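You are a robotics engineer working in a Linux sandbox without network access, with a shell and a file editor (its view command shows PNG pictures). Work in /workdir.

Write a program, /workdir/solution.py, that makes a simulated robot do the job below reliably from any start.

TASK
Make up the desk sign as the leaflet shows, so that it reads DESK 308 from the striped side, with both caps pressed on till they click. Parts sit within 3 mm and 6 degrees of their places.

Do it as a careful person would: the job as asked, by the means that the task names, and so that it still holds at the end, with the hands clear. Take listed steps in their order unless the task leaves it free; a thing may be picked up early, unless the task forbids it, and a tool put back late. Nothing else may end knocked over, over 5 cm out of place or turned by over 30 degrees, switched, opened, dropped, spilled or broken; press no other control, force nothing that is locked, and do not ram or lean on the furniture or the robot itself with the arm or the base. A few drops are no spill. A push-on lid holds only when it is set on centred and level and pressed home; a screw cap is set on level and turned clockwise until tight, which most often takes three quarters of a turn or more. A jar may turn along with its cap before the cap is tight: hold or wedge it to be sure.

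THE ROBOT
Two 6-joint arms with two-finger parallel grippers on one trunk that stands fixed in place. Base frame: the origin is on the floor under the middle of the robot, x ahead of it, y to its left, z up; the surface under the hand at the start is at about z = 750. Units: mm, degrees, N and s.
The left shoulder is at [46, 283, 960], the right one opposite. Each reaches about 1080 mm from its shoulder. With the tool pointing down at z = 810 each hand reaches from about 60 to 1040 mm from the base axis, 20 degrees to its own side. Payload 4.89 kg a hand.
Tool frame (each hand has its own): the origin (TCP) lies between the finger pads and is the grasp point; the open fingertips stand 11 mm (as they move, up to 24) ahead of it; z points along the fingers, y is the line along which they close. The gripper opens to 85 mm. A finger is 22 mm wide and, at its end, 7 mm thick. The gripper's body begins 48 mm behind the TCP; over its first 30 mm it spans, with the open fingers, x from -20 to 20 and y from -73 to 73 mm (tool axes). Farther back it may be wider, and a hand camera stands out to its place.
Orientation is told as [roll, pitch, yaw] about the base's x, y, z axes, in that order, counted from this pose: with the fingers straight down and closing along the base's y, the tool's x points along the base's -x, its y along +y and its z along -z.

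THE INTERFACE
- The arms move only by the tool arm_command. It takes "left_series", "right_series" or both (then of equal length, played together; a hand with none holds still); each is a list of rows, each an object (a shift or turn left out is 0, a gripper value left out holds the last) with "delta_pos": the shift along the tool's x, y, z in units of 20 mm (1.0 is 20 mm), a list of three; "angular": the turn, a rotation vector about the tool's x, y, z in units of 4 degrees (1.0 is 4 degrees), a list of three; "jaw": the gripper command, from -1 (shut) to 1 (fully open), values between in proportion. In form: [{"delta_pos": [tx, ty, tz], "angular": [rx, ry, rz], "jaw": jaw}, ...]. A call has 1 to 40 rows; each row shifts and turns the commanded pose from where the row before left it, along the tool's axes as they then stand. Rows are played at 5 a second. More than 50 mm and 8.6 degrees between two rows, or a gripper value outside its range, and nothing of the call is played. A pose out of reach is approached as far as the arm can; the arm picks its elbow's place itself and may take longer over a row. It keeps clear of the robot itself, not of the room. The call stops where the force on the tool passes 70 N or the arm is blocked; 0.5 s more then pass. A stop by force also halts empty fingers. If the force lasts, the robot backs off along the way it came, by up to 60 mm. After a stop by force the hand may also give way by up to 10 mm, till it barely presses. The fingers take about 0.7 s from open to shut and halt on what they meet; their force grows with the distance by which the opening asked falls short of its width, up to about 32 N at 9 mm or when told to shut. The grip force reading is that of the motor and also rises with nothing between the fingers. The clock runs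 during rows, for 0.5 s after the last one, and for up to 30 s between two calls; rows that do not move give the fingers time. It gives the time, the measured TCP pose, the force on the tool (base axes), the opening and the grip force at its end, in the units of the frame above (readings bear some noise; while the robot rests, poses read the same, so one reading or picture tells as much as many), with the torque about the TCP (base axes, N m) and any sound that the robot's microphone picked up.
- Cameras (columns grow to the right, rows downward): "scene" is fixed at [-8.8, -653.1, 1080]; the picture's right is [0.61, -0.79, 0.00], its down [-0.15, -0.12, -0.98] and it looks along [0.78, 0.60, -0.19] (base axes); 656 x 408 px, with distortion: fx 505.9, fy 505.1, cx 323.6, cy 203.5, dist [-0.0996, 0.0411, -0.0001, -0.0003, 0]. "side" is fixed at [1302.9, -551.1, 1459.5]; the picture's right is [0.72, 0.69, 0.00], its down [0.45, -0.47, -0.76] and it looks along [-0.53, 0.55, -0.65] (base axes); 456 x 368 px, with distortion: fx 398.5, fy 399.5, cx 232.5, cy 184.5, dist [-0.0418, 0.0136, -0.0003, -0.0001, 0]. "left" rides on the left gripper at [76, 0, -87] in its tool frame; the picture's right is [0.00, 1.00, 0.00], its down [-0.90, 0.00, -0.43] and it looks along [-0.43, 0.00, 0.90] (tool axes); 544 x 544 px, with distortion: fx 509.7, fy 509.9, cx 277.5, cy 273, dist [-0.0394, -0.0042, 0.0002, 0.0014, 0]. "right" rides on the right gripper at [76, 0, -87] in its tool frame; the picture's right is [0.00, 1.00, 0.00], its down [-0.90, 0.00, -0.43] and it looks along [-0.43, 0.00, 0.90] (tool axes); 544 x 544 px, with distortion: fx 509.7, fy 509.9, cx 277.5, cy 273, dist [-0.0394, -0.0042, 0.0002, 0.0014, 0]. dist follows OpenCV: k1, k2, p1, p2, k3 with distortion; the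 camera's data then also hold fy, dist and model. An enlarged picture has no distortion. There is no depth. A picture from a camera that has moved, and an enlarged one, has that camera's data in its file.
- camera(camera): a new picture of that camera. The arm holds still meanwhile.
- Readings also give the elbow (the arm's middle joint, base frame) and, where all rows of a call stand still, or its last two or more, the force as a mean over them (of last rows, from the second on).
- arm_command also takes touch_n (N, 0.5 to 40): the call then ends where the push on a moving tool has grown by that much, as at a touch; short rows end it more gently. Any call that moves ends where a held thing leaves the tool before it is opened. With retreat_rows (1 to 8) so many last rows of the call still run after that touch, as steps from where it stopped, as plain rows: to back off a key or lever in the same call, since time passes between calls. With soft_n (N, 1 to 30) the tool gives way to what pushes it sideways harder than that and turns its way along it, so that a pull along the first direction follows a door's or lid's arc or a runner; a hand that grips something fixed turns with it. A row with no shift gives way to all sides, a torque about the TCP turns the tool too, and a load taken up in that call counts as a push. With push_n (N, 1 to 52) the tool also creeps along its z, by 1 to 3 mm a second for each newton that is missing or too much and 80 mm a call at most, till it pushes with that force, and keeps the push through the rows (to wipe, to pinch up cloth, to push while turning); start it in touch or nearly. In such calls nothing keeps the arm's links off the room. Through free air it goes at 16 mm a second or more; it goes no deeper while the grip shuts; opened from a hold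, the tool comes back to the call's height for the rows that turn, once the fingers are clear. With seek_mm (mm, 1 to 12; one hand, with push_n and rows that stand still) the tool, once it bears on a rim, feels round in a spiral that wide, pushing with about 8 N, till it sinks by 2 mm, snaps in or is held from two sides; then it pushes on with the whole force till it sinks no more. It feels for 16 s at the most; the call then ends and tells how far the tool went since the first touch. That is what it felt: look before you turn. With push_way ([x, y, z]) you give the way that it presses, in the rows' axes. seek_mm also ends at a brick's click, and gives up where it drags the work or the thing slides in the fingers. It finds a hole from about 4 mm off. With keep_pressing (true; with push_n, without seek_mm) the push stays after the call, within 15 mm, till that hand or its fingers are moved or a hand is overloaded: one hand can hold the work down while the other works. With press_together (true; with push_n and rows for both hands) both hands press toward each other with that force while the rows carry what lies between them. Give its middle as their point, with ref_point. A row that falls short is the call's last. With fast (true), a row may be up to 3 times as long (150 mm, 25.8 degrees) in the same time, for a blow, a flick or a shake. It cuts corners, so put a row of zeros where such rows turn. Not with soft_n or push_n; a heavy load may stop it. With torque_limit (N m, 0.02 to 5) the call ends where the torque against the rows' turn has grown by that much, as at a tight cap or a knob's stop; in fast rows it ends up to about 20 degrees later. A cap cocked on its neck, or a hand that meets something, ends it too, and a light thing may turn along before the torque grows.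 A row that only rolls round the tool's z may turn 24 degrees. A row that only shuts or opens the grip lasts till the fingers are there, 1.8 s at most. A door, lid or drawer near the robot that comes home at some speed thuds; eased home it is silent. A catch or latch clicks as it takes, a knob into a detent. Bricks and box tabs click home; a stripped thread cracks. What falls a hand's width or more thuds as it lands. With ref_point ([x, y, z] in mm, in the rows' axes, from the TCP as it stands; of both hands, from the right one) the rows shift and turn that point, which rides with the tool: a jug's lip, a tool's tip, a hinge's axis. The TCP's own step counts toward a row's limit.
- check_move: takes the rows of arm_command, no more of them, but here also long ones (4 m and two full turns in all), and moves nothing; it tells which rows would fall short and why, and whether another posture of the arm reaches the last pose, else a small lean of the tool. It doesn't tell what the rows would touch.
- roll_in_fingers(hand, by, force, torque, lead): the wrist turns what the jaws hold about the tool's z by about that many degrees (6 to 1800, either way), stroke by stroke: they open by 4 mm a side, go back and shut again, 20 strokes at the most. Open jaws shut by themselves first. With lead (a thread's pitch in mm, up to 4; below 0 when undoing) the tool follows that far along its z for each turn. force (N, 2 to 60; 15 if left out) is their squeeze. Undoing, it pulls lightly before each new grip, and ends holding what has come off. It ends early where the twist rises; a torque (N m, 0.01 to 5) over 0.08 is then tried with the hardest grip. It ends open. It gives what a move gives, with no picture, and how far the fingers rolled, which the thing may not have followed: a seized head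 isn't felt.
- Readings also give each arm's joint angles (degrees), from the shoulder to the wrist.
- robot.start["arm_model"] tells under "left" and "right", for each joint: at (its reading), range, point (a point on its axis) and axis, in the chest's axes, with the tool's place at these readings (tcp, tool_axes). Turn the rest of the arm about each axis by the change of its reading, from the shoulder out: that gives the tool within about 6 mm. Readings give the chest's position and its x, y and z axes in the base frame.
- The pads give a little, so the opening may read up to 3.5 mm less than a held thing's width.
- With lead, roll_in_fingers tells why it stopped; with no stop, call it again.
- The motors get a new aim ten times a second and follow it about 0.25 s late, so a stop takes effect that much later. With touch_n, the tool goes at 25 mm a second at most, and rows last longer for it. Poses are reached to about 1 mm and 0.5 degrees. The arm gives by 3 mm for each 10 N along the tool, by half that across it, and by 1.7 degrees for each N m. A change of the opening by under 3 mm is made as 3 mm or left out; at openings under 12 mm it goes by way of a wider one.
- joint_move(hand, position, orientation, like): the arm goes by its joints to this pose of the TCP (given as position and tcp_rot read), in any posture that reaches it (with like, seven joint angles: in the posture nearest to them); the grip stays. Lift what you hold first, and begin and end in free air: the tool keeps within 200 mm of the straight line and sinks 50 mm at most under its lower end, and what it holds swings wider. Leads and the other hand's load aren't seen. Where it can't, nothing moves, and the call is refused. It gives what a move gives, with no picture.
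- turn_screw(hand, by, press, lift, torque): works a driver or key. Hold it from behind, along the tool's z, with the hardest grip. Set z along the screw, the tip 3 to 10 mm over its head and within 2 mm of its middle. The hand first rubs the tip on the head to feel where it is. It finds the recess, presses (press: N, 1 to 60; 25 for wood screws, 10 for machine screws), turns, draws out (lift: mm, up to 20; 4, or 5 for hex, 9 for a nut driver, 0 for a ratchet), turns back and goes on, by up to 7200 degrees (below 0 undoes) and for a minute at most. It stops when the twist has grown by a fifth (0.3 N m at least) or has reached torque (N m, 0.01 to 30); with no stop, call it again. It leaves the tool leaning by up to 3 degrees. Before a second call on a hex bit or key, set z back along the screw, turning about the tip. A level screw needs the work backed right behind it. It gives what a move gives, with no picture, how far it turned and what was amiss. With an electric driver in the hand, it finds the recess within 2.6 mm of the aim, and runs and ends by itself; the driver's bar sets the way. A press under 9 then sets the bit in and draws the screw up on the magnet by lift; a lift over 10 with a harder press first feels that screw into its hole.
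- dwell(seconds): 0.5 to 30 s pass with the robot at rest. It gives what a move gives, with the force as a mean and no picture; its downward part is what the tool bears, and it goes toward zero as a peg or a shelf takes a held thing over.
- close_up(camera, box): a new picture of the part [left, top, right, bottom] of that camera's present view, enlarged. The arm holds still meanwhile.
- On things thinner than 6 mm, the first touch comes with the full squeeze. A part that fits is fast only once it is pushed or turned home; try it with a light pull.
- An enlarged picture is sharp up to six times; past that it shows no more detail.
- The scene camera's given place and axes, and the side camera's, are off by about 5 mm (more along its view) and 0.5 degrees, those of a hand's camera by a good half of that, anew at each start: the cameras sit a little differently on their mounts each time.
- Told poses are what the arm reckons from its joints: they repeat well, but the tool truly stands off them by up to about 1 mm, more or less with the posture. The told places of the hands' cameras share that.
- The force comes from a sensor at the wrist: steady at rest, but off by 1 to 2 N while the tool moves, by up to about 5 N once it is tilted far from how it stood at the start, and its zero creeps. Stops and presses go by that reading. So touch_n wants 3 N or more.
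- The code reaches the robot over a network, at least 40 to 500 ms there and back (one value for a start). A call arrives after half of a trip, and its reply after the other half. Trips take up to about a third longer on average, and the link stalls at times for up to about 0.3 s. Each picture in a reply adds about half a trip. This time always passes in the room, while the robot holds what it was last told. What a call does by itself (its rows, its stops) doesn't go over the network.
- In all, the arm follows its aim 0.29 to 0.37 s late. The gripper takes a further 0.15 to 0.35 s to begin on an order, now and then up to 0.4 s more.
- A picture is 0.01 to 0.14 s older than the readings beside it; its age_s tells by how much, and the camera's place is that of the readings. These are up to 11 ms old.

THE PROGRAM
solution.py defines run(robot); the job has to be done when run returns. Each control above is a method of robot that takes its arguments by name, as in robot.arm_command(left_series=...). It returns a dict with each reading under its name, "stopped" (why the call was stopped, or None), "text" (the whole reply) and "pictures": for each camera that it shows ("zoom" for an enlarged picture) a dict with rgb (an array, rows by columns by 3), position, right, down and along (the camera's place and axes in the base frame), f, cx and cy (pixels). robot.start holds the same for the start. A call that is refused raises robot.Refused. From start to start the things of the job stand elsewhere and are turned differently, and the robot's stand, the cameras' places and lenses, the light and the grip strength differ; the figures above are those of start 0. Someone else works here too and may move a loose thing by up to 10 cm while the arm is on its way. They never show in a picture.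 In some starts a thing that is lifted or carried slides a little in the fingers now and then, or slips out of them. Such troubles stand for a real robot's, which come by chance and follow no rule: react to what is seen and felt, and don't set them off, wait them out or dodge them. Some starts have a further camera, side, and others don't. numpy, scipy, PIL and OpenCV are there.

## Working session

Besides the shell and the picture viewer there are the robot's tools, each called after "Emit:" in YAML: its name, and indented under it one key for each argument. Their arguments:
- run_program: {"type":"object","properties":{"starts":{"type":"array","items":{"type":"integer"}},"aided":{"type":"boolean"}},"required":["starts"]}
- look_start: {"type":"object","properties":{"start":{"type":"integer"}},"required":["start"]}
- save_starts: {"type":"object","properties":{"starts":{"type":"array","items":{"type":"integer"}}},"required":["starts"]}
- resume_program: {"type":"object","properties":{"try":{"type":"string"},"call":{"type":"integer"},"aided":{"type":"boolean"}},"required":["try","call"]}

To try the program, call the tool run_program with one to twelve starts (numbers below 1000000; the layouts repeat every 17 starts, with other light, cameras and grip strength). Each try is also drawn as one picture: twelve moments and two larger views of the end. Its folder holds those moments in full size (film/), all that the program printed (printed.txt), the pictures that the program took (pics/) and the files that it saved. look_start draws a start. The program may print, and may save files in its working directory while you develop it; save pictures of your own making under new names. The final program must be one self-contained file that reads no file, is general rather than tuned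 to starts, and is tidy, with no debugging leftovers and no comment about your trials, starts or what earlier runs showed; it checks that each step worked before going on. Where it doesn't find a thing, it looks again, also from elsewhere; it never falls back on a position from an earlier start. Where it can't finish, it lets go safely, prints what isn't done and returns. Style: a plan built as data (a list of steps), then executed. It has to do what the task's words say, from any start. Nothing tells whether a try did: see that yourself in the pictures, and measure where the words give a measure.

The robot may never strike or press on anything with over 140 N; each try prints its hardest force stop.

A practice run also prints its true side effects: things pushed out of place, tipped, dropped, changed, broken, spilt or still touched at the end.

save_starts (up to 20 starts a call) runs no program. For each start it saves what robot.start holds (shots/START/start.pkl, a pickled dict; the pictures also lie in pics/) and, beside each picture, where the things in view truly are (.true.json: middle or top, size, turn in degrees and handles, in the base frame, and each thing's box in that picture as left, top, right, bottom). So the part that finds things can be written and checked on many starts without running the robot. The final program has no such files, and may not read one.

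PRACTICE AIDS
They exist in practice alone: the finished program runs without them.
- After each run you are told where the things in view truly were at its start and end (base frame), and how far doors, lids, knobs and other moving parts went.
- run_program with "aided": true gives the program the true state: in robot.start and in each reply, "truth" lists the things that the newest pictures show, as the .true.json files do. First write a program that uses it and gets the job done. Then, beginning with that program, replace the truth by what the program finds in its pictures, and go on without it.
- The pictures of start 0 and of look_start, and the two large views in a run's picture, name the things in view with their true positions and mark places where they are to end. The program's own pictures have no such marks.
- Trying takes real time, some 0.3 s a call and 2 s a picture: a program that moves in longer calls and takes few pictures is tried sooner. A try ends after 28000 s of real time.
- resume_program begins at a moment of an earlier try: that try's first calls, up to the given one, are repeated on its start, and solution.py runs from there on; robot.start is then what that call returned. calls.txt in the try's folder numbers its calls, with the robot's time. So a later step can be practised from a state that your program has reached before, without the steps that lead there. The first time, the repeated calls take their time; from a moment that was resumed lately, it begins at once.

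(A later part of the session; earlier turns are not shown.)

```bash
cd /workdir && cat src/4_motion.py src/5_planning.py
```

```text
# ---------------------------------------------------------------------------------------------------
# The arms
# ---------------------------------------------------------------------------------------------------

# How far a hand stands back before and after a grip, and by how much its jaws open to let go.
STAND_OFF = 55
RELEASE = 12

# slack: how much farther the arm could stretch; twist: the last joint; links: points along wrist and forearm.
Posture = namedtuple('Posture', 'slack twist links')


class Arm:
    """The kinematics of one arm, elbow up, from the robot's own model of it."""

    def __init__(self, model, chest):
        points, axes = np.array(model['point']), np.array(model['axis'])
        side = axes[1] * np.sign(axes[1][1])
        flat = points - np.outer(points @ side, side)
        self.base = points[0] + chest
        self.offset = (points[6] - points[0]) @ side
        self.upper, self.fore = norm(flat[3] - flat[1]), norm(flat[4] - flat[3])
        self.knuckle = abs((points[6] - points[4]) @ axes[5])
        self.tool = abs((model['tcp'] - points[5]) @ axes[6])

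    def wrist_axes(self, position, pointing):
        """The wrist's middle, the normal of the arm's plane and the direction of the last link but one."""
        wrist = position - self.tool * pointing
        out = (wrist - self.base)[:2]
        heading = np.arctan2(out[1], out[0]) - np.arcsin(np.clip(self.offset / norm(out), -1, 1))
        side = np.array([-np.sin(heading), np.cos(heading), 0])
        return wrist, side, unit(np.cross(pointing, side))

    def posture(self, pose):
        wrist, side, link = self.wrist_axes(pose[:3, 3], pose[:3, 2])
        bend = wrist - self.knuckle * link
        end = bend - self.offset * side
        span = norm(end - self.base)
        opening = np.arccos(np.clip((self.upper ** 2 + span ** 2 - self.fore ** 2) / (2 * self.upper * span), -1, 1))
        way = (end - self.base) / span
        elbow = self.base + self.upper * (np.cos(opening) * way + np.sin(opening) * np.cross(way, side))
        twist = np.degrees(np.arctan2(link @ pose[:3, 1], -link @ pose[:3, 0]))
        links = np.vstack([np.linspace(wrist, bend, 3), np.linspace(bend, end, 4), np.linspace(end, elbow, 8)])
        return Posture(self.upper + self.fore - span, twist, links)

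    def reaches(self, pose, slack=4.0):
        posture = self.posture(pose)
        return posture.slack >= slack and abs(posture.twist) <= 170 and posture.links[0, 0] > 270

    def raised(self, pose, height):
        """The pose lifted to a height, and drawn in toward the shoulder as far as the reach needs."""
        pose = shifted(pose, max(0, height - pose[2, 3]) * Z)
        inward = unit((self.base - pose[:3, 3]) * (1, 1, 0))
        for _ in range(80):
            if self.posture(pose).slack >= 3:
                break
            pose = shifted(pose, 4 * inward)
        return pose

    def sweep(self, start, end, pace):
        """Poses, one to a row, from start to end, with the last joint kept within its range."""
        twists = self.posture(start).twist, self.posture(end).twist

        def between(share):
            mix = start + share * (end - start)
            pointing = unit(mix[:3, 2])
            link = self.wrist_axes(mix[:3, 3], pointing)[2]
            straight = frame(mix[:3, 3], np.array([-link, np.cross(link, pointing), pointing]).T)
            return straight @ frame(turn=(twists[0] + share * (twists[1] - twists[0])) * Z)

        probes = [between(share) for share in np.linspace(0, 1, 7)]
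        turn = 6 * max(norm(turn_of(inverse(a) @ b)) for a, b in zip(probes, probes[1:]))
        count = int(np.ceil(max(norm(end[:3, 3] - start[:3, 3]) / pace, turn / 7.5) - 0.01))
        return [between((row + 1) / count) for row in range(count)]


@functools.lru_cache(maxsize=None)
def hand_points(opening):
    """Points over the hand, and the room that each of them needs."""
    boxes = gripper_boxes(opening) + [CAMERA_BOX]
    groups = [surface(solid, 5 if index < 2 else 8 if index < 6 else 16) for index, solid in enumerate(boxes)]
    room = [np.full(len(group), 0.8 if index < 2 else 2 if index < 8 else 5) for index, group in enumerate(groups)]
    return np.vstack(groups), np.concatenate(room)


class Hand:
    """One arm with its gripper and camera. load is the thing it holds, with its pose in the tool's axes."""

    LINK_RADIUS = 55

    def __init__(self, robot, side):
        self.robot, self.side = robot, side
        self.arm = Arm(robot.start['arm_model'][side], np.array(robot.start['chest position']))
        self.rest = frame((330, 1.15 * self.arm.base[1], DESK + 380), 180 * Y)
        self.mount = np.eye(4)
        self.calibrated = False
        self.camera_offsets = []
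        self.load = None
        self.span = 0.0
        self.sounds = ''
        self.read(robot.start)
        self.aim = self.pose

    def read(self, reply):
        turn = Rotation.from_euler('xyz', reply[f'{self.side}_tcp_rot'], degrees=True).as_matrix()
        self.pose = frame(reply[f'{self.side}_position'], turn @ np.diag([-1.0, 1.0, -1.0]))
        self.opening = reply[f'{self.side}_gripper_width']
        self.sounds += ' ' + str(reply.get('heard') or '')

    def clicked(self):
        return 'snap' in self.sounds or 'click' in self.sounds

    def held(self):
        """The load where it is now, with the gripper, camera and arm that hold it."""
        links = [Box(frame(point), np.full(3, 45)) for point in self.arm.posture(self.pose).links]
        holder = placed(gripper_boxes(self.opening) + [CAMERA_BOX], self.pose) + links
        return Thing(self.load.shape, self.pose @ self.load.pose, self.load.label, holder)

    def call(self, control, **arguments):
        try:
            return control(**arguments)
        except self.robot.Refused as refusal:
            self.aim = self.pose
            raise Trouble(f'a call for the {self.side} hand was refused: {refusal}') from None

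    def command(self, rows, **options):
        """Plays rows; tells whether they were stopped."""
        reply = self.call(self.robot.arm_command, **{f'{self.side}_series': rows}, **options)
        self.read(reply)
        if reply['stopped'] or 'push_n' in options:
            self.aim = self.pose
        if self.load and self.opening < 0.6 * self.span:
            name, self.load = self.load.name, None
            raise Trouble(f'the {name} slipped out of the fingers')
        return bool(reply['stopped'])

    def follow(self, path, settle=0, **options):
        """Goes through poses, one to a row; tells whether the hand was stopped on the way."""
        rows = []
        for pose in path:
            step = inverse(self.aim) @ pose
            rows.append({'delta_pos': (step[:3, 3] / 20).tolist(), 'angular': (turn_of(step) / 4).tolist()})
            self.aim = pose
        rows += [{}] * settle
        return any(self.command(rows[first:first + 40], **options) for first in range(0, len(rows), 40))

    def feel(self, goal, force=6, pace=5):
        """Moves in a straight line till it touches something; tells whether it did."""
        return self.follow(self.arm.sweep(self.aim, goal, pace), touch_n=force)

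    def sink(self, height, force):
        """Goes slowly straight down to a height or till it touches something; tells whether it did."""
        return self.feel(shifted(self.aim, (height - self.aim[2, 3]) * Z), force, pace=1.5)

    def push(self, force, motions):
        """Presses straight down, and meanwhile goes through some motions from where it is, one to a row."""
        self.follow([motion @ self.aim for motion in motions], push_n=force, push_way=(-self.aim[2, :3]).tolist())

    def glide(self, path):
        """Follows a path through free air to its end. The aim is drawn toward where the hand really gets."""
        for _ in range(3):
            if path and self.follow(path, settle=1):
                self.follow([], settle=4)
                raise Trouble(f'the {self.side} arm was stopped on its way')
            drift = inverse(self.aim) @ self.pose
            if norm(drift[:3, 3]) < 2.5:
                self.aim = self.aim @ frame(0.4 * drift[:3, 3], 0.4 * turn_of(drift))
                return
            path, self.aim = self.arm.sweep(self.pose, self.aim, 10), self.pose
        raise Trouble(f'the {self.side} arm fell short')

    def move(self, goal, pace=10):
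        self.glide(self.arm.sweep(self.aim, goal, pace))

    def clearance(self, pose, opening, boxes, cargo=()):
        """The least room, beyond what is needed, between hand, arm and cargo and the boxes or the desk."""
        points, room = hand_points(round(opening))
        links = self.arm.posture(pose).links
        points = np.vstack([apply(pose, np.vstack([points, *cargo])), links])
        room = np.r_[room, np.zeros(len(points) - len(room) - len(links)), np.full(len(links), self.LINK_RADIUS)]
        return (np.minimum(distances(points, boxes), points[:, 2] - DESK) - room).min()

    def cargo(self):
        """Points over the load, as it is held and as it would hang after sliding down in the fingers."""
        if not self.load:
            return []
        points = apply(self.load.pose, surface(self.load.shape.boxes[0], 10))
        return [points, points - self.pose[2, :3] * min(35, 2 * self.load.shape.half[2])]

    def travel(self, goal, boxes):
        """Goes to a pose by the lowest way that keeps well clear of the boxes."""
        start, cargo = self.aim, self.cargo()
        ends = [(pose, self.clearance(pose, self.opening, boxes, cargo)) for pose in (start, goal)]
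        over = frame((600, self.arm.base[1] / 2, 0), 180 * Y)

        def margin(pose):
            wanted = min(min(room, 20) - 1 + 0.3 * (norm(pose[:2, 3] - end[:2, 3]) + norm(turn_of(inverse(end) @ pose)))
                         for end, room in ends)
            return self.clearance(pose, self.opening, boxes, cargo) - min(wanted, 25)

        ways = []
        for detour, height in itertools.product(([], [over]), (130, 170, 220, 290)):
            knots = [start] + [self.arm.raised(pose, DESK + height) for pose in [start] + detour + [goal]] + [goal]
            path = [pose for a, b in zip(knots, knots[1:]) for pose in self.arm.sweep(a, b, 25 if cargo else 35)]
            ways.append((min(map(margin, path), default=0), path))
            if ways[-1][0] >= 0:
                break
        least, path = max(ways, key=lambda way: way[0])
        if least < -15:
            raise Trouble(f'the {self.side} arm has no clear way')
        self.glide(path)

    def align(self, goal, points):
        """Brings points of the tool over their places at a goal. Tiny moves are coarse, so it hops there anew."""
        for attempt in range(6):
            if norm((apply(self.pose, points) - apply(goal, points))[:, :2]).max() > 0.5 + 0.05 * attempt:
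                self.glide([shifted(goal, 5 * goal[:3, 1] + 3 * Z), goal])

    def open(self, opening):
        if self.load or abs(opening - self.opening) > 3:
            self.load = None
            self.command([{'jaw': opening / 42.5 - 1}])

    def shut(self):
        self.command([{'jaw': -1}])
        self.span = self.opening

    def let_go(self, wider=RELEASE):
        self.open(self.opening + wider)
        self.move(self.aim @ frame(-STAND_OFF * Z))

    def lift(self):
        """Lifts the load clear and tells whether that worked; if something holds it back, it is put back."""
        start = self.aim
        stuck = self.feel(shifted(start, 30 * Z), force=9)
        if stuck:
            self.move(start)
        return not stuck

    def look(self, points=None):
        """Takes a picture: of all that the camera sees, or enlarged round some points."""
        sample = self.robot.start['pictures'][self.side]
        size = np.array(sample['rgb'].shape[1::-1])
        low, high = 0 * size, size
        if points is not None:
            seen = apply(inverse(self.pose @ CAMERA @ self.mount), points)
            flat = seen[:, :2] / np.maximum(seen[:, 2:], 1)
            pixels = np.clip(flat * sample['f'] + (sample['cx'], sample['cy']), 0, size)
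            side = np.clip(np.ptp(pixels, axis=0).max() + 60, 130, size.min())
            low = np.clip((pixels.min(axis=0) + pixels.max(axis=0) - side) / 2, 0, size - side)
            high = low + side
        reply = self.call(self.robot.close_up, camera=self.side, box=[int(value) for value in (*low, *high)])
        view = View(reply['pictures']['zoom'], self.mount, placed(gripper_boxes(self.opening), self.pose))
        self.camera_offsets.append(inverse(view.told) @ self.pose)
        self.pose = view.told @ np.mean(self.camera_offsets, axis=0)
        return view

    def gauge(self, view):
        """Trues the load's place between the fingers from a view of it upright; gives how far it has slid down."""
        shape, held = self.load.shape, self.held().pose
        best = max((fit(shape, shifted(held, -slide * Z), [view], (0, 1, 2, 0, 0, 0))
                    for slide in np.arange(0, min(40, 2 * shape.half[2]), 3)), key=quality)
        if best.support < 0.8:
            return 0
        self.load.pose = self.load.pose @ frame((inverse(held) @ best.pose)[1, 3] * Y)
        return max(0, held[2, 3] - best.pose[2, 3])

    def sight(self, pose, points, boxes):
        """The share of the points that the camera would see from a pose, past boxes, fingers and load."""
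        seen = apply(inverse(pose @ CAMERA), points)
        own = placed(gripper_boxes(self.opening) + solids(filter(None, [self.load])), pose)
        inside = (np.abs(seen[:, :2]) < 0.5 * seen[:, 2:]).all(axis=1)
        return np.mean(inside & ~hidden(points, (pose @ CAMERA)[:3, 3], boxes + own, 0.45))

    def lookout(self, pose, asides, points, boxes):
        """Of some poses beside this one, the first with room round it and a good sight of the points."""
        poses = [self.arm.raised(shifted(pose, aside), DESK + 120) for aside in asides]
        return max(poses, key=lambda each: (min(12, self.clearance(each, self.opening, boxes, self.cargo()[:1])),
                                            min(0.25, self.sight(each, points, boxes))))

    def viewpoint(self, target, heading, tilt, distance, boxes):
        """(How far off, the tool's pose) for the nearest thing to a look along heading, tilt from plumb."""
        camera = frame(target, heading * Z) @ frame(turn=(180 - tilt) * Y) @ frame(turn=90 * Z) @ frame(-distance * Z)
        ideal = camera @ inverse(CAMERA)
        hinge = unit(np.cross(Z, self.arm.base - target))
        options = itertools.product(range(0, 90, 6), (0, 15, -15, 30, -30, 60, -60, 90, -90))
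        for lean, swing in sorted(options, key=lambda option: option[0] + 0.6 * abs(option[1])):
            pose = turned(turned(ideal, swing * Z, target), lean * hinge, target)
            if pose[2, 2] < -0.55 and self.arm.reaches(pose, 12) and self.clearance(pose, 85, boxes, self.cargo()) > 25:
                return lean + 0.6 * abs(swing), pose
        return np.inf, None
# ---------------------------------------------------------------------------------------------------
# Choosing a hand and a grip
# ---------------------------------------------------------------------------------------------------

# start, end: the part's poses; grip: the tool's pose in the part's axes; opening: the jaws' before they shut.
Move = namedtuple('Move', 'hand start end grip opening')

# pose: where the shut fingers set in; stroke: their way from there; on_top: whether they bear on the thing.
Slide = namedtuple('Slide', 'hand pose stroke on_top')

MEETING = (600, 0, DESK + 190)


def alike(shape, pose):
    """The poses that come to the same for a part."""
    if shape is CAP and abs(pose[2, 2]) < 0.9:
        return [pose]
    return [pose @ frame(turn=angle * Z) for angle in range(0, 360, {CAP: 30, RAIL: 180}.get(shape, 360))]


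def grip_width(shape, grip):
    return 2 * shape.half @ np.abs(grip[:3, 1])


def drawn_back(tool, extent):
    """The tool's pose, moved so that its camera sees as far as that along the tool's x."""
    return tool @ frame(max(0, extent - 50) * (X - Z))


def place_pads(shape, axes, settings):
    """The grip with these tool axes whose pads cover the part best and touch nothing else in any (pose, boxes)."""
    half = np.abs(axes.T) @ shape.half
    tips = np.array(list(itertools.product(np.arange(-12, 13, 2.0), [0], np.arange(-half[2], 11, 0.5))))
    extent = (0, 0, 6.5) if shape is CAP else np.minimum(shape.half - 0.5, 30) * (np.abs(axes[:, 1]) < 0.5)
    patch = np.array(list(itertools.product(*(np.linspace(-each, each, 13 if each else 1) for each in extent)))) @ axes
    weights = np.exp(-(norm(patch) / 16) ** 2)
    inside = np.minimum(11 - np.abs(patch[:, 0] - tips[:, :1]), 3 * (tips[:, 2:] - patch[:, 2]))
    cover = np.sqrt(np.maximum(inside, 0) / 11) @ weights / weights.sum() - 0.001 * np.abs(tips[:, 0])
    outline = [(0, 0)] + [(side * 11, -back) for side in (-1, 1) for back in (0, 12, 24)] + [(-15, -37), (15, -37)]
    rim = np.array([(x, side * (half[1] + out), z) for x, z in outline for side in (-1, 1) for out in (0, 12)])
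    points = (tips[:, None] + rim).reshape(-1, 3) @ axes.T
    for pose, boxes in settings:
        there = apply(pose, points)
        room = np.minimum(distances(there, near(boxes, pose[:3, 3], 70)) - 0.5, there[:, 2] - DESK)
        cover[room.reshape(len(tips), -1).min(axis=1) < 1.4] = 0
    if cover.max() < (0.1 if shape is CAP else 0.02):
        return None
    return frame(axes @ (tips[cover.argmax()] - fingertip(2 * half[1]) * Z), axes)


def workable(hand, pose, width, opening, boxes):
    """Whether a hand can get to a pose and away from it, both with open jaws and with the part in them."""
    stages = [(pose, opening), (pose, width), (shifted(pose, 15 * Z), width), (shifted(pose, 40 * Z), width),
              (pose @ frame(-0.4 * STAND_OFF * Z), opening), (pose @ frame(-STAND_OFF * Z), opening)]
    return all(hand.arm.reaches(stage) and hand.clearance(stage, jaws, boxes) > 0 for stage, jaws in stages)


def strain(hand, pose):
    """How awkward a tool pose is: leaning, stretched or wound up."""
    posture = hand.arm.posture(pose)
    if pose[2, 2] > -0.45 or posture.slack < 0 or abs(posture.twist) > 168 or posture.links[:, 2].min() < DESK + 70:
        return np.inf
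    return np.degrees(np.arccos(min(-pose[2, 2], 1))) + 0.4 * max(0, 25 - posture.slack) + 0.02 * abs(posture.twist)


def plan_move(hands, thing, ends, boxes, closings=(Y, -Y)):
    """The least awkward way to bring a thing to one of the poses in one grip; None if there is none."""
    shape, options = thing.shape, []
    starts = alike(shape, thing.pose) if shape is CAP else [thing.pose]
    for hand, closing, angle in itertools.product(hands, closings, range(0, 360, 5)):
        across = np.roll(closing, 1)
        axes = frame(turn=angle * closing)[:3, :3] @ np.array([across, closing, np.cross(across, closing)]).T
        rough = frame(-16 * axes[:, 2], axes)
        picks, places = ([(strain(hand, pose @ rough), pose) for pose in poses if pose[2, :3] @ axes[:, 2] < -0.45]
                         for poses in (starts, ends))
        options += [(a + b + 0.02 * max(a, b) ** 1.5, hand, start, end, axes)
                    for (a, start), (b, end) in itertools.product(picks, places) if a + b < np.inf]
    for _, hand, start, end, axes in sorted(options, key=lambda option: option[0])[:400]:
        grip = place_pads(shape, axes, ((start, boxes + thing.holder), (end, boxes)))
        if grip is None:
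            continue
        width = grip_width(shape, grip)
        if workable(hand, end @ grip, width, width + RELEASE, boxes):
            for opening in (width + 24, width + 9):
                if workable(hand, start @ grip, width, opening, boxes + thing.holder):
                    return Move(hand, start, end, grip, opening)
    return None


def free_places(shape, free, boxes, beside):
    """A few places on the bare desk with room round them, within reach of both hands and not far from a point."""
    cells, free = GRID[::8, ::8].reshape(-1, 3), free[::8, ::8].ravel()
    room = np.minimum(free, distances(cells, boxes)) - shape.half.max()
    merit = np.minimum(room, 90) - 0.15 * norm(cells - (680, 0, DESK)) - 0.05 * norm(cells - beside)
    merit[room < 10] = -np.inf
    for _ in range(4):
        if merit.max() > -np.inf:
            yield cells[merit.argmax()]
            merit[norm(cells - cells[merit.argmax()]) < 100] = -np.inf


def desk_poses(shape, up, place):
    """The part resting at a place with one of its axes up, at various headings."""
    across = np.roll(up, 1)
    axes = np.array([across, np.cross(up, across), up])
    return [frame(place + shape.half @ np.abs(up) * Z, heading * Z) @ frame(turn=axes) for heading in range(0, 360, 30)]


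def upward(pose):
    """The part's axis that points most nearly up."""
    return max((X, Y, Z, -X, -Y, -Z), key=lambda axis: pose[2, :3] @ axis)


def plan_halt(hands, thing, seating, free, boxes):
    """A move to a free place that leaves a thing upright and ready for its seating, or a quarter turn from upright."""
    shape = thing.shape
    places = list(free_places(shape, free, boxes, thing.position))

    def ready(pose):
        tool = shifted(pose @ seating.grip, 10 * Z)
        return strain(seating.hand, tool) < np.inf and workable(seating.hand, tool, 0, seating.opening + 10, boxes)

    for up, place in itertools.product({CAP: (Z, X, -X), RAIL: (Z, Y, -Y)}.get(shape, (Z, X, -X, Y, -Y)), places):
        edges = (Z, -Z, X, -X) if shape is DIGIT_TILE else (Z, -Z)
        ends = [pose for pose in desk_poses(shape, up, place) if not up[2] or any(map(ready, alike(shape, pose)))]
        move = plan_move(hands, thing, ends, boxes, edges if up[1] else (Y, -Y))
        if move:
            return move
    return None


def plan_lift(hands, thing, boxes):
    """For a fallen tile or rail, a square grip that leaves its middle free for the other hand. The move has no end."""
    if thing.shape is CAP or thing.pose[2, 2] > 0.9:
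        return None
    level = Y if abs(thing.pose[2, 1]) < 0.7 else Z
    closing, aside = {DIGIT_TILE: (X, 0), WORD_TILE: (Z, 29), RAIL: (level, 45)}[thing.shape]
    half = np.r_[13 if aside else 18, thing.shape.half[1:]]
    for hand, offset in itertools.product(hands, (frame(aside * X), frame(-aside * X))):
        portion = Thing(Shape([box(-half, half)]), thing.pose @ offset)
        move = plan_move([hand], portion, [portion.pose], boxes, (closing, -closing))
        if move and np.abs(move.grip[:3, 2]).max() > 0.98:
            return Move(hand, thing.pose, None, offset @ move.grip, move.opening)
    return None


def plan_touch(hands, points, boxes, pushed=()):
    """(hand, pose at the first point) for the least awkward way of the shut fingertips to some points, or None."""
    options = []
    for hand, lean, swing, twist in itertools.product(hands, range(0, 61, 3), range(0, 360, 45), range(0, 360, 30)):
        heading = bearing(points[0] - hand.arm.base) + swing
        axes = frame(turn=heading * Z) @ frame(turn=(180 - lean) * Y) @ frame(turn=twist * Z)
        poses = [shifted(axes, point) @ frame(-fingertip(0) * Z) for point in points]
        options.append((max(strain(hand, pose) for pose in poses), hand, poses))
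    for cost, hand, poses in sorted(options, key=lambda option: option[0]):
        if (cost < np.inf and hand.clearance(poses[0], 0, pushed) > 0
                and all(hand.arm.reaches(pose, 8) and hand.clearance(pose, 0, boxes) > 0 for pose in poses)):
            return hand, poses[0]
    return None


def ways_out(thing, boxes):
    """Shifts over the desk that leave more room for the gripper round a thing or bring it nearer, best first."""
    points = surface(Box(thing.pose, thing.shape.half - 2), 6)
    middle = points[norm(points - thing.position) < 45]

    def overlap(shift):
        return np.sum(distances(points + shift, boxes) == 0)

    def merit(shift):
        fingers = min(distances(middle + shift, boxes).min(), 30)
        gripper = min(distances(thing.position[None] + shift + 55 * Z, boxes)[0], 90)
        return fingers + gripper - 0.2 * norm(thing.position + shift - MEETING)

    doubt = min(overlap(0), 0.1 * len(points))
    shifts = [shift for length in (60, 35, 15) for shift in ring(0, length, 16)
              if all(overlap(share * shift) <= (1 - share) * doubt for share in np.linspace(0.2, 1, 8))]
    return sorted(shifts, key=merit, reverse=True)


def plan_push(hands, thing, boxes):
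    """A way to push a long thing sideways and nearer, at its middle or near an end; None if there is none."""
    half = thing.shape.half
    shifts = [shift for shift in ways_out(thing, boxes)
              if abs(unit(shift) @ thing.pose[:3, 0]) < 0.42 and shift @ (MEETING - thing.position) > 0]
    for offset, shift in itertools.product((0, -0.7, 0.7), shifts):
        behind = apply(thing.pose, offset * half * X) - (half[1] + 25) * unit(shift)
        behind[2], stroke = DESK + 9, shift + 10 * unit(shift)
        touch = plan_touch(hands, np.linspace(behind, behind + stroke, 3), boxes, solids([thing]))
        if touch:
            return Slide(*touch, stroke, False)
    return None


def plan_draw(hands, thing, boxes):
    """A way to draw a light thing to a better place under the fingertips; None if there is none."""
    top = thing.position + (thing.shape.half / np.maximum(np.abs(thing.pose[2, :3]), 0.01)).min() * Z
    for shift in ways_out(thing, boxes)[:8]:
        touch = plan_touch(hands, np.linspace(top, top + shift, 3) + 8 * Z, boxes)
        if touch:
            return Slide(*touch, shift, True)
    return None


def offering(giver, taker):
    """The pose in which one hand holds its load out to the other: top first, unless the fingers cover that."""
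    toward = bearing(taker.arm.base - giver.arm.base)
    way = frame(turn=toward * Z)[:3, :3] @ (X + Z)
    first = giver.load.pose[:3, 2 if abs(giver.load.pose[2, 2]) < 0.8 else 1]
    poses = [frame(MEETING, (toward + swing) * Z) @ frame(turn=(180 - lean) * Y) @ frame(turn=twist * Z)
             for swing, lean, twist in itertools.product((0, 20, -20), (45, 60), range(0, 360, 10))]
    return max(filter(giver.arm.reaches, poses), key=lambda pose: way @ pose[:3, :3] @ first)
```

```bash
cd /workdir && grep -n "NOTE" runs/037_start136/log.txt | head -30; grep -n "TRUE" runs/037_start136/log.txt | head -40
```

```text
156:NOTE heard thud
159:NOTE TROUBLE in insert the DESK tile slipped out of the fingers
330:NOTE TROUBLE in grasp the DESK tile did not come between the fingers
503:NOTE TROUBLE in grasp the DESK tile did not come between the fingers
673:NOTE TROUBLE in grasp the DESK tile did not come between the fingers
843:NOTE TROUBLE in grasp the DESK tile did not come between the fingers
1014:NOTE TROUBLE in grasp the DESK tile did not come between the fingers
1228:NOTE TROUBLE in grasp the DESK tile did not come between the fingers
1440:NOTE TROUBLE in grasp the DESK tile did not come between the fingers
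1610:NOTE TROUBLE in grasp the DESK tile did not come between the fingers
1780:NOTE TROUBLE in grasp the DESK tile did not come between the fingers
1953:NOTE TROUBLE in grasp the DESK tile did not come between the fingers
2169:NOTE TROUBLE in grasp the DESK tile did not come between the fingers
2558:NOTE TROUBLE in grasp the DESK tile did not come between the fingers
2901:NOTE heard thud
2903:NOTE TROUBLE in insert the 0 tile slipped out of the fingers
3077:NOTE TROUBLE in grasp the 0 tile did not come between the fingers
3279:NOTE hand_over
3355:NOTE heard thud
3357:NOTE TROUBLE in insert the 8 tile slipped out of the fingers
3536:NOTE heard thud
3539:NOTE TROUBLE in show the tile slipped out of the fingers
3545:NOTE heard thud
4160:NOTE TROUBLE in advance the 8 was not found
4897:NOTE TROUBLE in advance the 8 was not found
5603:NOTE TROUBLE in advance the 8 was not found
6155:NOTE TROUBLE in advance the 8 was not found
6800:NOTE TROUBLE in advance the 8 was not found
7459:NOTE TROUBLE in advance the 8 was not found
8100:NOTE TROUBLE in advance the 8 was not found
5:      TRUE sign stand (661.0, 10.0, 795.0) -131.0 0
6:      TRUE word tile (944.0, -288.0, 784.0) -101.0 0
7:      TRUE number three tile (929.0, -361.0, 784.0) -101.0 0
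8:      TRUE number zero tile (834.0, 150.0, 784.0) -106.0 0
9:      TRUE number eight tile (865.0, 256.0, 784.0) -106.0 0
10:      TRUE top rail (705.0, -308.0, 757.0) 66.0 0
11:      TRUE post cap (847.0, 0.0, 758.0) -76.0 0
12:      TRUE post cap (820.0, -116.0, 758.0) -11.0 0
13:      TRUE number five tile (850.0, 203.0, 784.0) -106.0 0
14:      TRUE slotted block (850.0, 203.0, 759.0) -106.0 0
16:      TRUE desk sign leaflet (1078.0, 239.0, 883.0) -93.0 0
32:      TRUE number six tile (959.0, -214.0, 784.0) -101.0 0
33:      TRUE slotted block (944.0, -288.0, 759.0) -101.0 0
146:      TRUE word tile (944.0, -288.0, 784.0) -102.0 0
147:      TRUE number three tile (929.0, -361.0, 784.0) -102.0 0
148:      TRUE slotted block (944.0, -288.0, 759.0) -102.0 0
149:      TRUE number six tile (959.0, -214.0, 784.0) -102.0 0
152:      TRUE word tile (944.0, -288.0, 814.0) -102.0 0
157:      TRUE word tile (658.0, 91.0, 778.0) -131.0 1
158:      TRUE slotted block (850.0, 203.0, 759.0) -106.0 0
165:      TRUE word tile (659.0, 93.0, 778.0) -131.0 0
2727:      TRUE word tile (658.0, 93.0, 778.0) -131.0 0
2730:      TRUE word tile (658.0, 93.0, 796.0) -131.0 0
2734:      TRUE word tile (656.0, 90.0, 872.0) -131.0 0
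2752:      TRUE word tile (698.0, 54.0, 884.0) -131.0 0
2755:      TRUE word tile (698.0, 54.0, 810.0) -130.0 0
2758:      TRUE word tile (698.0, 55.0, 803.0) -130.0 0
2760:      TRUE word tile (698.0, 54.0, 795.0) -130.0 0
2762:      TRUE word tile (698.0, 54.0, 794.0) -130.0 0
2803:      TRUE number three tile (928.0, -361.0, 784.0) -102.0 0
2806:      TRUE number three tile (928.0, -361.0, 814.0) -102.0 0
2810:      TRUE number three tile (615.0, 43.0, 884.0) -130.0 0
2828:      TRUE number three tile (657.0, 6.0, 883.0) -131.0 0
2831:      TRUE number three tile (658.0, 7.0, 808.0) -130.0 0
2833:      TRUE number three tile (658.0, 7.0, 809.0) -130.0 0
2836:      TRUE word tile (698.0, 54.0, 794.0) -131.0 0
2837:      TRUE number three tile (658.0, 7.0, 794.0) -130.0 0
2876:      TRUE number zero tile (834.0, 150.0, 784.0) -107.0 0
2879:      TRUE number zero tile (834.0, 151.0, 814.0) -106.0 0
2883:      TRUE number zero tile (591.0, 14.0, 884.0) -130.0 0
```

```bash
cd /workdir && cat src/1_geometry.py
```

```text
"""Makes up the desk sign: DESK 3 0 8 into the stand, the top rail over the pins, both caps pressed home.

Everything is found with the hand cameras, by fitting the parts' edges to the pictures. Lengths are
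in mm, angles in degrees and forces in N; a pose is a 4 x 4 matrix. In a part's own axes x runs along
the text, z is up, and the printed or striped side faces -y.
"""
import functools
import itertools
from collections import namedtuple
from dataclasses import dataclass, field

import cv2
import numpy as np
from scipy import ndimage
from scipy.optimize import least_squares
from scipy.spatial.transform import Rotation

# ---------------------------------------------------------------------------------------------------
# The plan
# ---------------------------------------------------------------------------------------------------

# The height of the desk, and how far the stand's two pins are from its middle.
DESK = 750.0
PIN = 110.0

# seat: the part's middle in the stand's axes; depth: how far it goes into its slot or onto its pin.
Step = namedtuple('Step', 'name part seat depth clicks')

PLAN = [
    Step('the DESK tile in its slot', 'DESK', (-58.2, 0, 44), 11, False),
    Step('the 3 tile in its slot', '3', (4.6, 0, 44), 11, False),
    Step('the 0 tile in its slot', '0', (43.4, 0, 44), 11, False),
    Step('the 8 tile in its slot', '8', (82.2, 0, 44), 11, False),
    Step('the top rail on the posts', 'rail', (0, 0, 75), 22, False),
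    Step('the left cap pressed on', 'cap', (-PIN, 0, 89.75), 8, True),
    Step('the right cap pressed on', 'cap', (PIN, 0, 89.75), 8, True),
]


class Trouble(Exception):
    """Something did not go as expected; the desk has to be looked over again."""


# A picture that shows too little can also upset the arithmetic; that is met in the same way.
TROUBLES = (Trouble, ValueError, IndexError, cv2.error)


# ---------------------------------------------------------------------------------------------------
# Geometry
# ---------------------------------------------------------------------------------------------------

X, Y, Z = np.eye(3)


def norm(vectors):
    return np.linalg.norm(vectors, axis=-1)


def unit(vectors):
    return vectors / np.maximum(norm(vectors), 1e-9)[..., None]


def frame(position=(0, 0, 0), turn=(0, 0, 0)):
    """A pose from a position and either a rotation vector or a rotation matrix."""
    pose = np.eye(4)
    pose[:3, :3] = turn if np.ndim(turn) == 2 else cv2.Rodrigues(np.radians(turn))[0]
    pose[:3, 3] = position
    return pose


def inverse(pose):
    return frame(-pose[:3, 3] @ pose[:3, :3], pose[:3, :3].T)


def apply(pose, points):
    return np.asarray(points) @ pose[:3, :3].T + pose[:3, 3]


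def shifted(pose, shift):
    return frame(pose[:3, 3] + shift, pose[:3, :3])


def turned(pose, turn, about):
    return frame(about, turn) @ shifted(pose, -np.asarray(about))


def turn_of(pose):
    return Rotation.from_matrix(pose[:3, :3]).as_rotvec(degrees=True)


def bearing(vector):
    return np.degrees(np.arctan2(vector[1], vector[0]))


Box = namedtuple('Box', 'pose half')


def box(corner, opposite):
    return Box(frame(np.add(corner, opposite) / 2), np.abs(np.subtract(opposite, corner)) / 2)


def placed(boxes, pose):
    return [Box(pose @ each.pose, each.half) for each in boxes]


def surface(solid, spacing):
    """A grid of points over the faces of a box, its corners included."""
    grid = np.array(list(itertools.product(
        *(np.linspace(-half, half, 2 + int(2 * half / spacing)) for half in solid.half))))
    return apply(solid.pose, grid[(np.abs(grid) >= solid.half - 1e-6).any(axis=1)])


def distances(points, boxes):
    """For each point, the distance to the nearest box (0 inside one)."""
    nearest = np.full(len(points), np.inf)
    for pose, half in boxes:
        outside = np.abs((points - pose[:3, 3]) @ pose[:3, :3]) - half
        nearest = np.minimum(nearest, norm(np.maximum(outside, 0)))
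    return nearest


def near(boxes, point, reach):
    return [solid for solid in boxes if distances(point[None], [solid])[0] < reach]


def hidden(points, eye, boxes, inset=0.0):
    """For each point, whether a box lies between it and the eye."""
    covered = np.zeros(len(points), bool)
    for pose, half in boxes:
        start = (points - pose[:3, 3]) @ pose[:3, :3]
        way = (eye - points) @ pose[:3, :3] + 1e-9
        low, high = (inset - half - start) / way, (half - inset - start) / way
        enter, leave = np.minimum(low, high).max(axis=1), np.maximum(low, high).min(axis=1)
        covered |= (enter < leave) & (leave > 0) & (enter < 1)
    return covered


# ---------------------------------------------------------------------------------------------------
# The shapes of the things
# ---------------------------------------------------------------------------------------------------

def line(start, end, spacing, dark=None):
    """Samples of an edge, as rows of: point, direction, way to its dark side (zero if not known)."""
    start, end = np.array(start, float), np.array(end, float)
    count = max(1, round(norm(end - start) / spacing))
    points = start + (np.arange(count)[:, None] + 0.5) / count * (end - start)
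    inward = 0 * points if dark is None else unit(dark - points)
    return np.hstack([points, np.tile(unit(end - start), (count, 1)), inward])


def loop(corners, dark=False):
    """Samples round a closed outline; short sides are sampled more densely than long ones."""
    corners = np.array(corners, float)
    return np.vstack([line(a, b, np.clip(norm(b - a) / 14, 0.9, 6), corners.mean(axis=0) if dark else None)
                      for a, b in zip(corners, np.roll(corners, 1, axis=0))])


def rectangle(x0, x1, y0, y1, z, dark=False):
    return loop([(x0, y0, z), (x1, y0, z), (x1, y1, z), (x0, y1, z)], dark)


def ring(middle, radius, count):
    angles = np.arange(count) * 2 * np.pi / count
    return middle + radius * np.stack([np.cos(angles), np.sin(angles), 0 * angles], axis=1)


def creases(solid, inset):
    """Samples of the twelve edges of a box."""
    x, y, z = solid.half - inset
    rows = [rectangle(-x, x, -y, y, level) for level in (-z, z)]
    rows += [line((a, b, -z), (a, b, z), z / 6) for a in (-x, x) for b in (-y, y)]
    return np.vstack(rows) + np.r_[solid.pose[:3, 3], np.zeros(6)]


@dataclass(eq=False)
class Shape:
    """A dark convex thing is known by the outline of its hull, any other by its marked edges."""
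    boxes: list
    edges: np.ndarray = None
    hull: np.ndarray = None

    @property
    def half(self):
        return self.boxes[0].half

    def outline(self, camera):
        """Edge samples as seen by a camera whose pose is given in the shape's axes."""
        if self.hull is None:
            return self.edges
        seen = apply(inverse(camera), self.hull)
        flat = 1000 * seen[:, :2] / np.maximum(seen[:, 2:], 1)
        return loop(self.hull[cv2.convexHull(flat.astype(np.float32), returnPoints=False)[:, 0]], dark=True)


def stand_shape():
    posts = [box((side * PIN - 8, -8, 12), (side * PIN + 8, 8, 68)) for side in (-1, 1)]
    pins = [box((side * PIN - 3, -3, 68), (side * PIN + 3, 3, 90)) for side in (-1, 1)]
    edges = [rectangle(-118, 118, -31, -23, 12.2, dark=True)] + [creases(post, 0.15) for post in posts]
    edges += [line((-102, y, 27), (102, y, 27), 8) for y in (-7.65, 7.65)]
    edges += [rectangle(a, b, -2.8, 2.8, 27) for a, b in ((-100.6, -15.8), (-13.8, 23), (25, 61.8), (63.8, 100.6))]
    return Shape([box((-128, -36, 0), (128, 36, 12)), box((-103, -8, 10), (103, 8, 27))] + posts + pins,
                 edges=np.vstack(edges))


def tile_shape(width):
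    half = np.array([width / 2, 2.5, 28])
    corners = np.array(list(itertools.product((-1, 1), repeat=3)))
    return Shape([box(-half, half)], hull=np.vstack([corners * (half - 0.55 * (1 - axis)) for axis in (X, Y, Z)]))


def rail_shape():
    bar = box((-118, -8, -7), (118, 8, 7))
    holes = [loop(ring((x, 0, z), 3.35, 20), dark=True) for x in (-PIN, PIN) for z in (-7, 7)]
    return Shape([bar], edges=np.vstack([creases(bar, 0.25)] + holes))


def cap_shape():
    profile = ((7.9, -7.75), (7.9, 5.2), (7.4, 6.4), (4.5, 7.4), (1, 7.75))
    return Shape([box((-7.8, -7.8, -7.75), (7.8, 7.8, 7.75))],
                 hull=np.vstack([ring(z * Z, radius, 40) for radius, z in profile]))


def block_shape(length):
    wood = box((-length / 2, -24, 0), (length / 2, 24, 18))
    return Shape([wood], edges=creases(wood, 0.3))


STAND, RAIL, CAP = stand_shape(), rail_shape(), cap_shape()
WORD_TILE, DIGIT_TILE = tile_shape(84), tile_shape(36)
TILES = (WORD_TILE, DIGIT_TILE)
STRIPE = box((-118, -31, 12), (118, -23, 12.4))
RAILED_STAND = Shape(STAND.boxes + placed(RAIL.boxes, frame(75 * Z)),
                     edges=np.vstack([STAND.edges, creases(placed(RAIL.boxes, frame(75 * Z))[0], 0.25)]))
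BLOCK_SLOTS = {
    block_shape(210): ((-75, DIGIT_TILE), (0, WORD_TILE), (75, DIGIT_TILE)),
    block_shape(170): ((-55, DIGIT_TILE), (0, DIGIT_TILE), (55, DIGIT_TILE)),
}


def shape_of(part):
    return {'DESK': WORD_TILE, 'rail': RAIL, 'cap': CAP}.get(part, DIGIT_TILE)


@dataclass(eq=False)
class Thing:
    """label: what it is or what it reads, if that is known; holder: boxes round the hand that has it."""
    shape: Shape
    pose: np.ndarray
    label: str = ''
    holder: list = field(default_factory=list)

    @property
    def name(self):
        return f'{self.label} tile'.strip() if self.shape in TILES else self.label

    @property
    def position(self):
        return self.pose[:3, 3]

    @property
    def corners(self):
        return np.vstack([surface(solid, 1000) for solid in solids([self])])


def solids(things):
    return [solid for thing in things for solid in placed(thing.shape.boxes, thing.pose)]


def fingertip(opening):
    """How far the fingertips stand ahead of the TCP."""
    return np.sqrt(57 ** 2 - (opening / 2 - 6) ** 2) - 33


def gripper_boxes(opening):
    """The gripper in its tool's axes, the two pads first."""
    gap, tip = opening / 2, fingertip(opening)
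    finger = [(11, gap, gap + 7, tip - 37.5, tip), (8, gap + 7, gap + 13, tip - 40, tip - 6),
              (14, gap + 0.5, gap + 29, tip - 56, tip - 37), (19.5, min(gap + 1, 7), max(gap + 14, 20), -84, tip - 56),
              (6, 20, max(63, gap + 32), -94, tip - 50)]
    return ([box((-x, side * y0, z0), (x, side * y1, z1)) for x, y0, y1, z0, z1 in finger for side in (-1, 1)]
            + [box((-20, -42, -100), (20, 42, -48)), box((-38, -38, -190), (38, 38, -100)),
               box((-55, -17, -122), (-30, 17, -84))])


CAMERA = frame((76, 0, -87), np.array([[0, 1, 0], [-0.9025, 0, -0.4307], [-0.4307, 0, 0.9025]]).T)
CAMERA_BOX = Box(CAMERA @ frame((0, 0, -14)), np.array([15, 14, 14]))

# Where chair, partition and divider may be.
ROOM = [box((0, -900, 0), (410, 900, DESK + 125)), box((1215, -900, 0), (1500, 900, DESK + 290)),
        box((480, -900, 0), (1500, -690, DESK + 225))]
```

```bash
cd /workdir && sed -n 150,160p runs/037_start136/log.txt | cut -c1-220; echo ...; sed -n 285,331p runs/037_start136/log.txt | cut -c1-220; echo ...; sed -n 490,503p runs/037_start136/log.txt | cut -c1-220
```

```text
<< grasp  cpu 0.1
    #71 t140.8 r n6 {'touch_n': 9}  [943.8, -287.5, 827.2] [-0.1, 0.3, 78.4] F [-0.3, 0.4, 0.0] w 4.8 36.1  
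      TRUE word tile (944.0, -288.0, 814.0) -102.0 0
<< pick  cpu 0.1
>> insert right the DESK tile in its slot [698.3  55.  794.2][-130.6    0.     0. ]
    #72 t147.2 r n29   [657.0, 90.6, 896.1] [0.0, 0.3, 49.3] F [-0.7, 0.1, 0.6] w 0.0 28.5 stopped in row 29 (right hand): the held thing left the tool; the comm thud
NOTE heard thud
      TRUE word tile (658.0, 91.0, 778.0) -131.0 1
      TRUE slotted block (850.0, 203.0, 759.0) -106.0 0
NOTE TROUBLE in insert the DESK tile slipped out of the fingers
PRINT the DESK tile in its slot: the DESK tile slipped out of the fingers
...
   fit97 CAP [110, 112, 114, 116] [658.8  94.  759.8][105.2  79.6  -4.8] d [-2.   0.4  0.3] [ -9.9 -10.4   0. ] sup 0.15 0.13 n 286
   fit98 CAP [110, 112, 114, 116] [661.1  97.1 762.5][121.3  79.8  -7.4] d [-4.7 -3.2  2. ] [ -8.7 -10.2  -0.5] sup 0.21 0.09 n 286
   fit99 CAP [110, 112, 114, 116] [655.6  93.6 756.1][144.6  80.    0.1] d [1.6 2.5 2.7] [ -4.5 -10.    0.4] sup 0.18 0.06 n 300
   fit100 CAP [110, 112, 114, 116] [657.1  97.3 759.1][160.4  83.2  -4.1] d [-1.4 -2.5  3.2] [-4.5 -6.8 -0.2] sup 0.15 0.07 n 300
   fit101 WORD [110, 112, 114, 116] [658.6  92.9 778.1][49.4 -0.   0.1] d [-0.3  0.3 -0.2] [-0.2  0.6 -0.5] sup 0.84 0.81 n 277
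   fit102 WORD [110, 112, 114, 116] [658.6  92.9 778.1][49.4 -0.   0.1] d [-0.4 -0.2  0.6] [-1.1  0.1  0.3] sup 0.84 0.81 n 277
   fit103 DIGIT [110, 112, 114, 116] [674.1 110.9 778.2][49.4  0.   0.1] d [ 0.2  0.3 -0.1] [-0.6 -0.6 -0.8] sup 0.63 0.51 n 276
   fit104 DIGIT [110, 112, 114, 116] [674.1 110.9 778.2][49.5  0.   0.1] d [ 0.7  0.2 -0.6] [-0.1 -0.3  0.5] sup 0.63 0.51 n 276
<< examine True <WORD DESK [658.6  92.9 778. ][-130.6    0.    -0. ]> cpu 6.6
>> examine <WORD DESK [658.6  92.9 778. ][-130.6    0.    -0. ]>
    #117 t254.8 l n40   [744.0, 116.4, 924.5] [-2.6, -16.3, -155.6] F [0.5, -0.5, 0.0] w 85.2 0.1  
    #118 t255.9 l n2   [745.2, 118.6, 924.4] [-0.1, -16.7, -163.6] F [0.5, -0.3, -0.3] w 85.2 0.1  
    #119 PIC left f1216
    #120 t259.6 l n14   [632.8, 178.5, 924.2] [0.0, -16.3, -73.4] F [1.4, -0.1, -0.4] w 85.2 0.1  
    #121 PIC left f1341
    #122 t263.2 l n14   [572.6, 66.6, 924.1] [0.0, -16.7, 16.5] F [-0.4, 0.6, 0.5] w 85.2 0.1  
    #123 PIC left f1211
    #124 t266.8 l n14   [683.7, 7.2, 924.1] [0.2, -16.4, 106.4] F [-0.6, 0.5, 0.6] w 85.2 0.1  
    #125 PIC left f1341
   fit105 WORD [119, 121, 123, 125] [658.7  92.8 778.2][-130.7   -0.    -0.1] d [-0.1  0.1  0.2] [-0.1 -0.  -0.1] sup 0.90 0.82 n 276
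<< examine True <WORD DESK [658.7  92.8 778. ][-130.7   -0.    -0. ]> cpu 0.4
>> examine <WORD DESK [658.7  92.8 778. ][-130.7   -0.    -0. ]>
    #126 t275.6 l n38   [744.3, 118.9, 924.2] [-0.1, -16.5, -163.4] F [0.5, -0.3, -0.1] w 85.2 0.0  
    #127 PIC left f1206
    #128 t279.2 l n14   [633.4, 178.8, 924.5] [-0.2, -16.4, -73.2] F [0.8, 0.1, 0.1] w 85.2 0.1  
    #129 PIC left f1341
    #130 t282.9 l n14   [572.9, 67.3, 923.5] [-0.1, -16.7, 16.4] F [0.3, 0.6, 0.8] w 85.2 0.0  
    #131 PIC left f1206
    #132 t286.5 l n14   [683.9, 6.8, 923.9] [0.2, -16.5, 106.5] F [-0.4, 0.3, 0.7] w 85.2 0.1  
    #133 PIC left f1341
   fit106 WORD [127, 129, 131, 133] [658.5  92.9 778.4][-130.7    0.    -0.3] d [ 0.1 -0.2  0.4] [-0.3  0.  -0. ] sup 0.87 0.74 n 276
<< examine True <WORD DESK [658.5  92.9 778. ][-130.7    0.    -0. ]> cpu 0.4
>> pick move(right grip [ 0.   0.  13.4][  0.   0. 180.] to [698.2  54.8 794. ][-130.6    0.     0. ]) <WORD DESK [658.5  92.9 778. ][-130.7    0.    -0. ]>
>> grasp move(right grip [ 0.   0.  13.4][  0.   0. 180.] to [698.2  54.8 794. ][-130.6    0.     0. ]) <WORD DESK [658.5  92.9 778. ][-130.7    0.    -0. ]> 
    #134 t291.8 l n21   [328.6, 482.3, 1129.5] [-0.2, -0.1, 0.0] F [0.3, -0.2, 0.0] w 85.2 0.0  
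    #135 t297.1 r n23   [628.0, 118.4, 870.3] [-0.1, 0.1, 49.3] F [-0.5, 0.5, 0.6] w 85.2 0.0  
    #136 t298.6 r n1  -0.3176470588235294 [628.0, 118.5, 870.3] [-0.1, 0.0, 49.2] F [-0.4, 0.3, 0.6] w 28.9 0.1  
    #137 PIC right f848
   fit107 WORD [137] [664.  93. 778.][-130.7    0.    -0. ] d [-3.6  4.1  0. ] [-0. -0.  0.] sup 0.49 0.43 n 45
    #138 t301.5 r n6 {'touch_n': 7}  [664.2, 92.7, 846.2] [-0.1, 0.1, 49.3] F [-0.5, 0.7, 0.4] w 28.9 0.0  
    #139 t304.4 r n11 {'touch_n': 7}  [663.8, 92.4, 790.8] [-0.1, 0.1, 49.2] F [0.0, 0.6, 0.7] w 28.9 0.1  
    #140 t305.3 r n1   [663.9, 92.4, 791.0] [-0.1, 0.0, 49.2] F [-0.2, 0.5, 0.7] w 28.9 0.0  
    #141 PIC right f638
   fit108 WORD [141] [665.1  92.  778. ][-130.7    0.    -0. ] d [ 0.   1.4 -0. ] [0. 0. 0.] sup 0.21 0.23 n 56
    #142 t307.6 r n7   [663.8, 92.2, 846.3] [-0.1, 0.0, 49.2] F [-0.5, 0.3, -0.3] w 28.9 0.1  
NOTE TROUBLE in grasp the DESK tile did not come between the fingers
PRINT the DESK tile in its slot: the DESK tile did not come between the fingers
...
>> pick move(right grip [ 0.   0.  13.4][  0.   0. 180.] to [698.4  54.8 794. ][-130.6    0.     0. ]) <WORD DESK [658.5  92.9 778. ][-130.7    0.     0. ]>
>> grasp move(right grip [ 0.   0.  13.4][  0.   0. 180.] to [698.4  54.8 794. ][-130.6    0.     0. ]) <WORD DESK [658.5  92.9 778. ][-130.7    0.     0. ]> 
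    #204 t456.8 l n19   [329.6, 481.8, 1130.5] [0.0, -0.1, -0.1] F [0.0, 0.2, 0.0] w 85.2 0.0  
    #205 t462.2 r n23   [628.6, 119.1, 870.2] [0.1, -0.1, 49.3] F [-0.4, 0.7, 0.5] w 85.2 0.1  
    #206 t463.9 r n1  -0.3176470588235294 [628.5, 119.2, 870.1] [0.1, -0.1, 49.3] F [-0.4, 0.3, 0.4] w 28.9 0.0  
    #207 PIC right f846
   fit180 WORD [207] [663.9  92.9 778. ][-130.7    0.     0. ] d [-3.5  4.   0. ] [-0.  0.  0.] sup 0.48 0.44 n 46
    #208 t466.8 r n5 {'touch_n': 7}  [664.4, 92.5, 846.2] [0.1, -0.1, 49.3] F [-0.8, 0.3, 0.1] w 28.9 0.1  
    #209 t469.7 r n11 {'touch_n': 7}  [664.1, 92.8, 791.3] [0.1, -0.1, 49.3] F [-0.2, 0.8, 0.6] w 28.9 0.1  
    #210 t470.6 r n1   [664.2, 92.8, 791.5] [0.1, -0.1, 49.3] F [-0.2, 0.9, 0.5] w 28.9 0.1  
    #211 PIC right f634
   fit181 WORD [211] [664.9  92.  778. ][-130.7    0.     0. ] d [0.  1.4 0. ] [0. 0. 0.] sup 0.27 0.29 n 56
    #212 t472.8 r n7   [664.0, 93.0, 846.9] [0.1, -0.1, 49.3] F [-0.2, 0.3, -0.2] w 28.9 0.0  
NOTE TROUBLE in grasp the DESK tile did not come between the fingers
```

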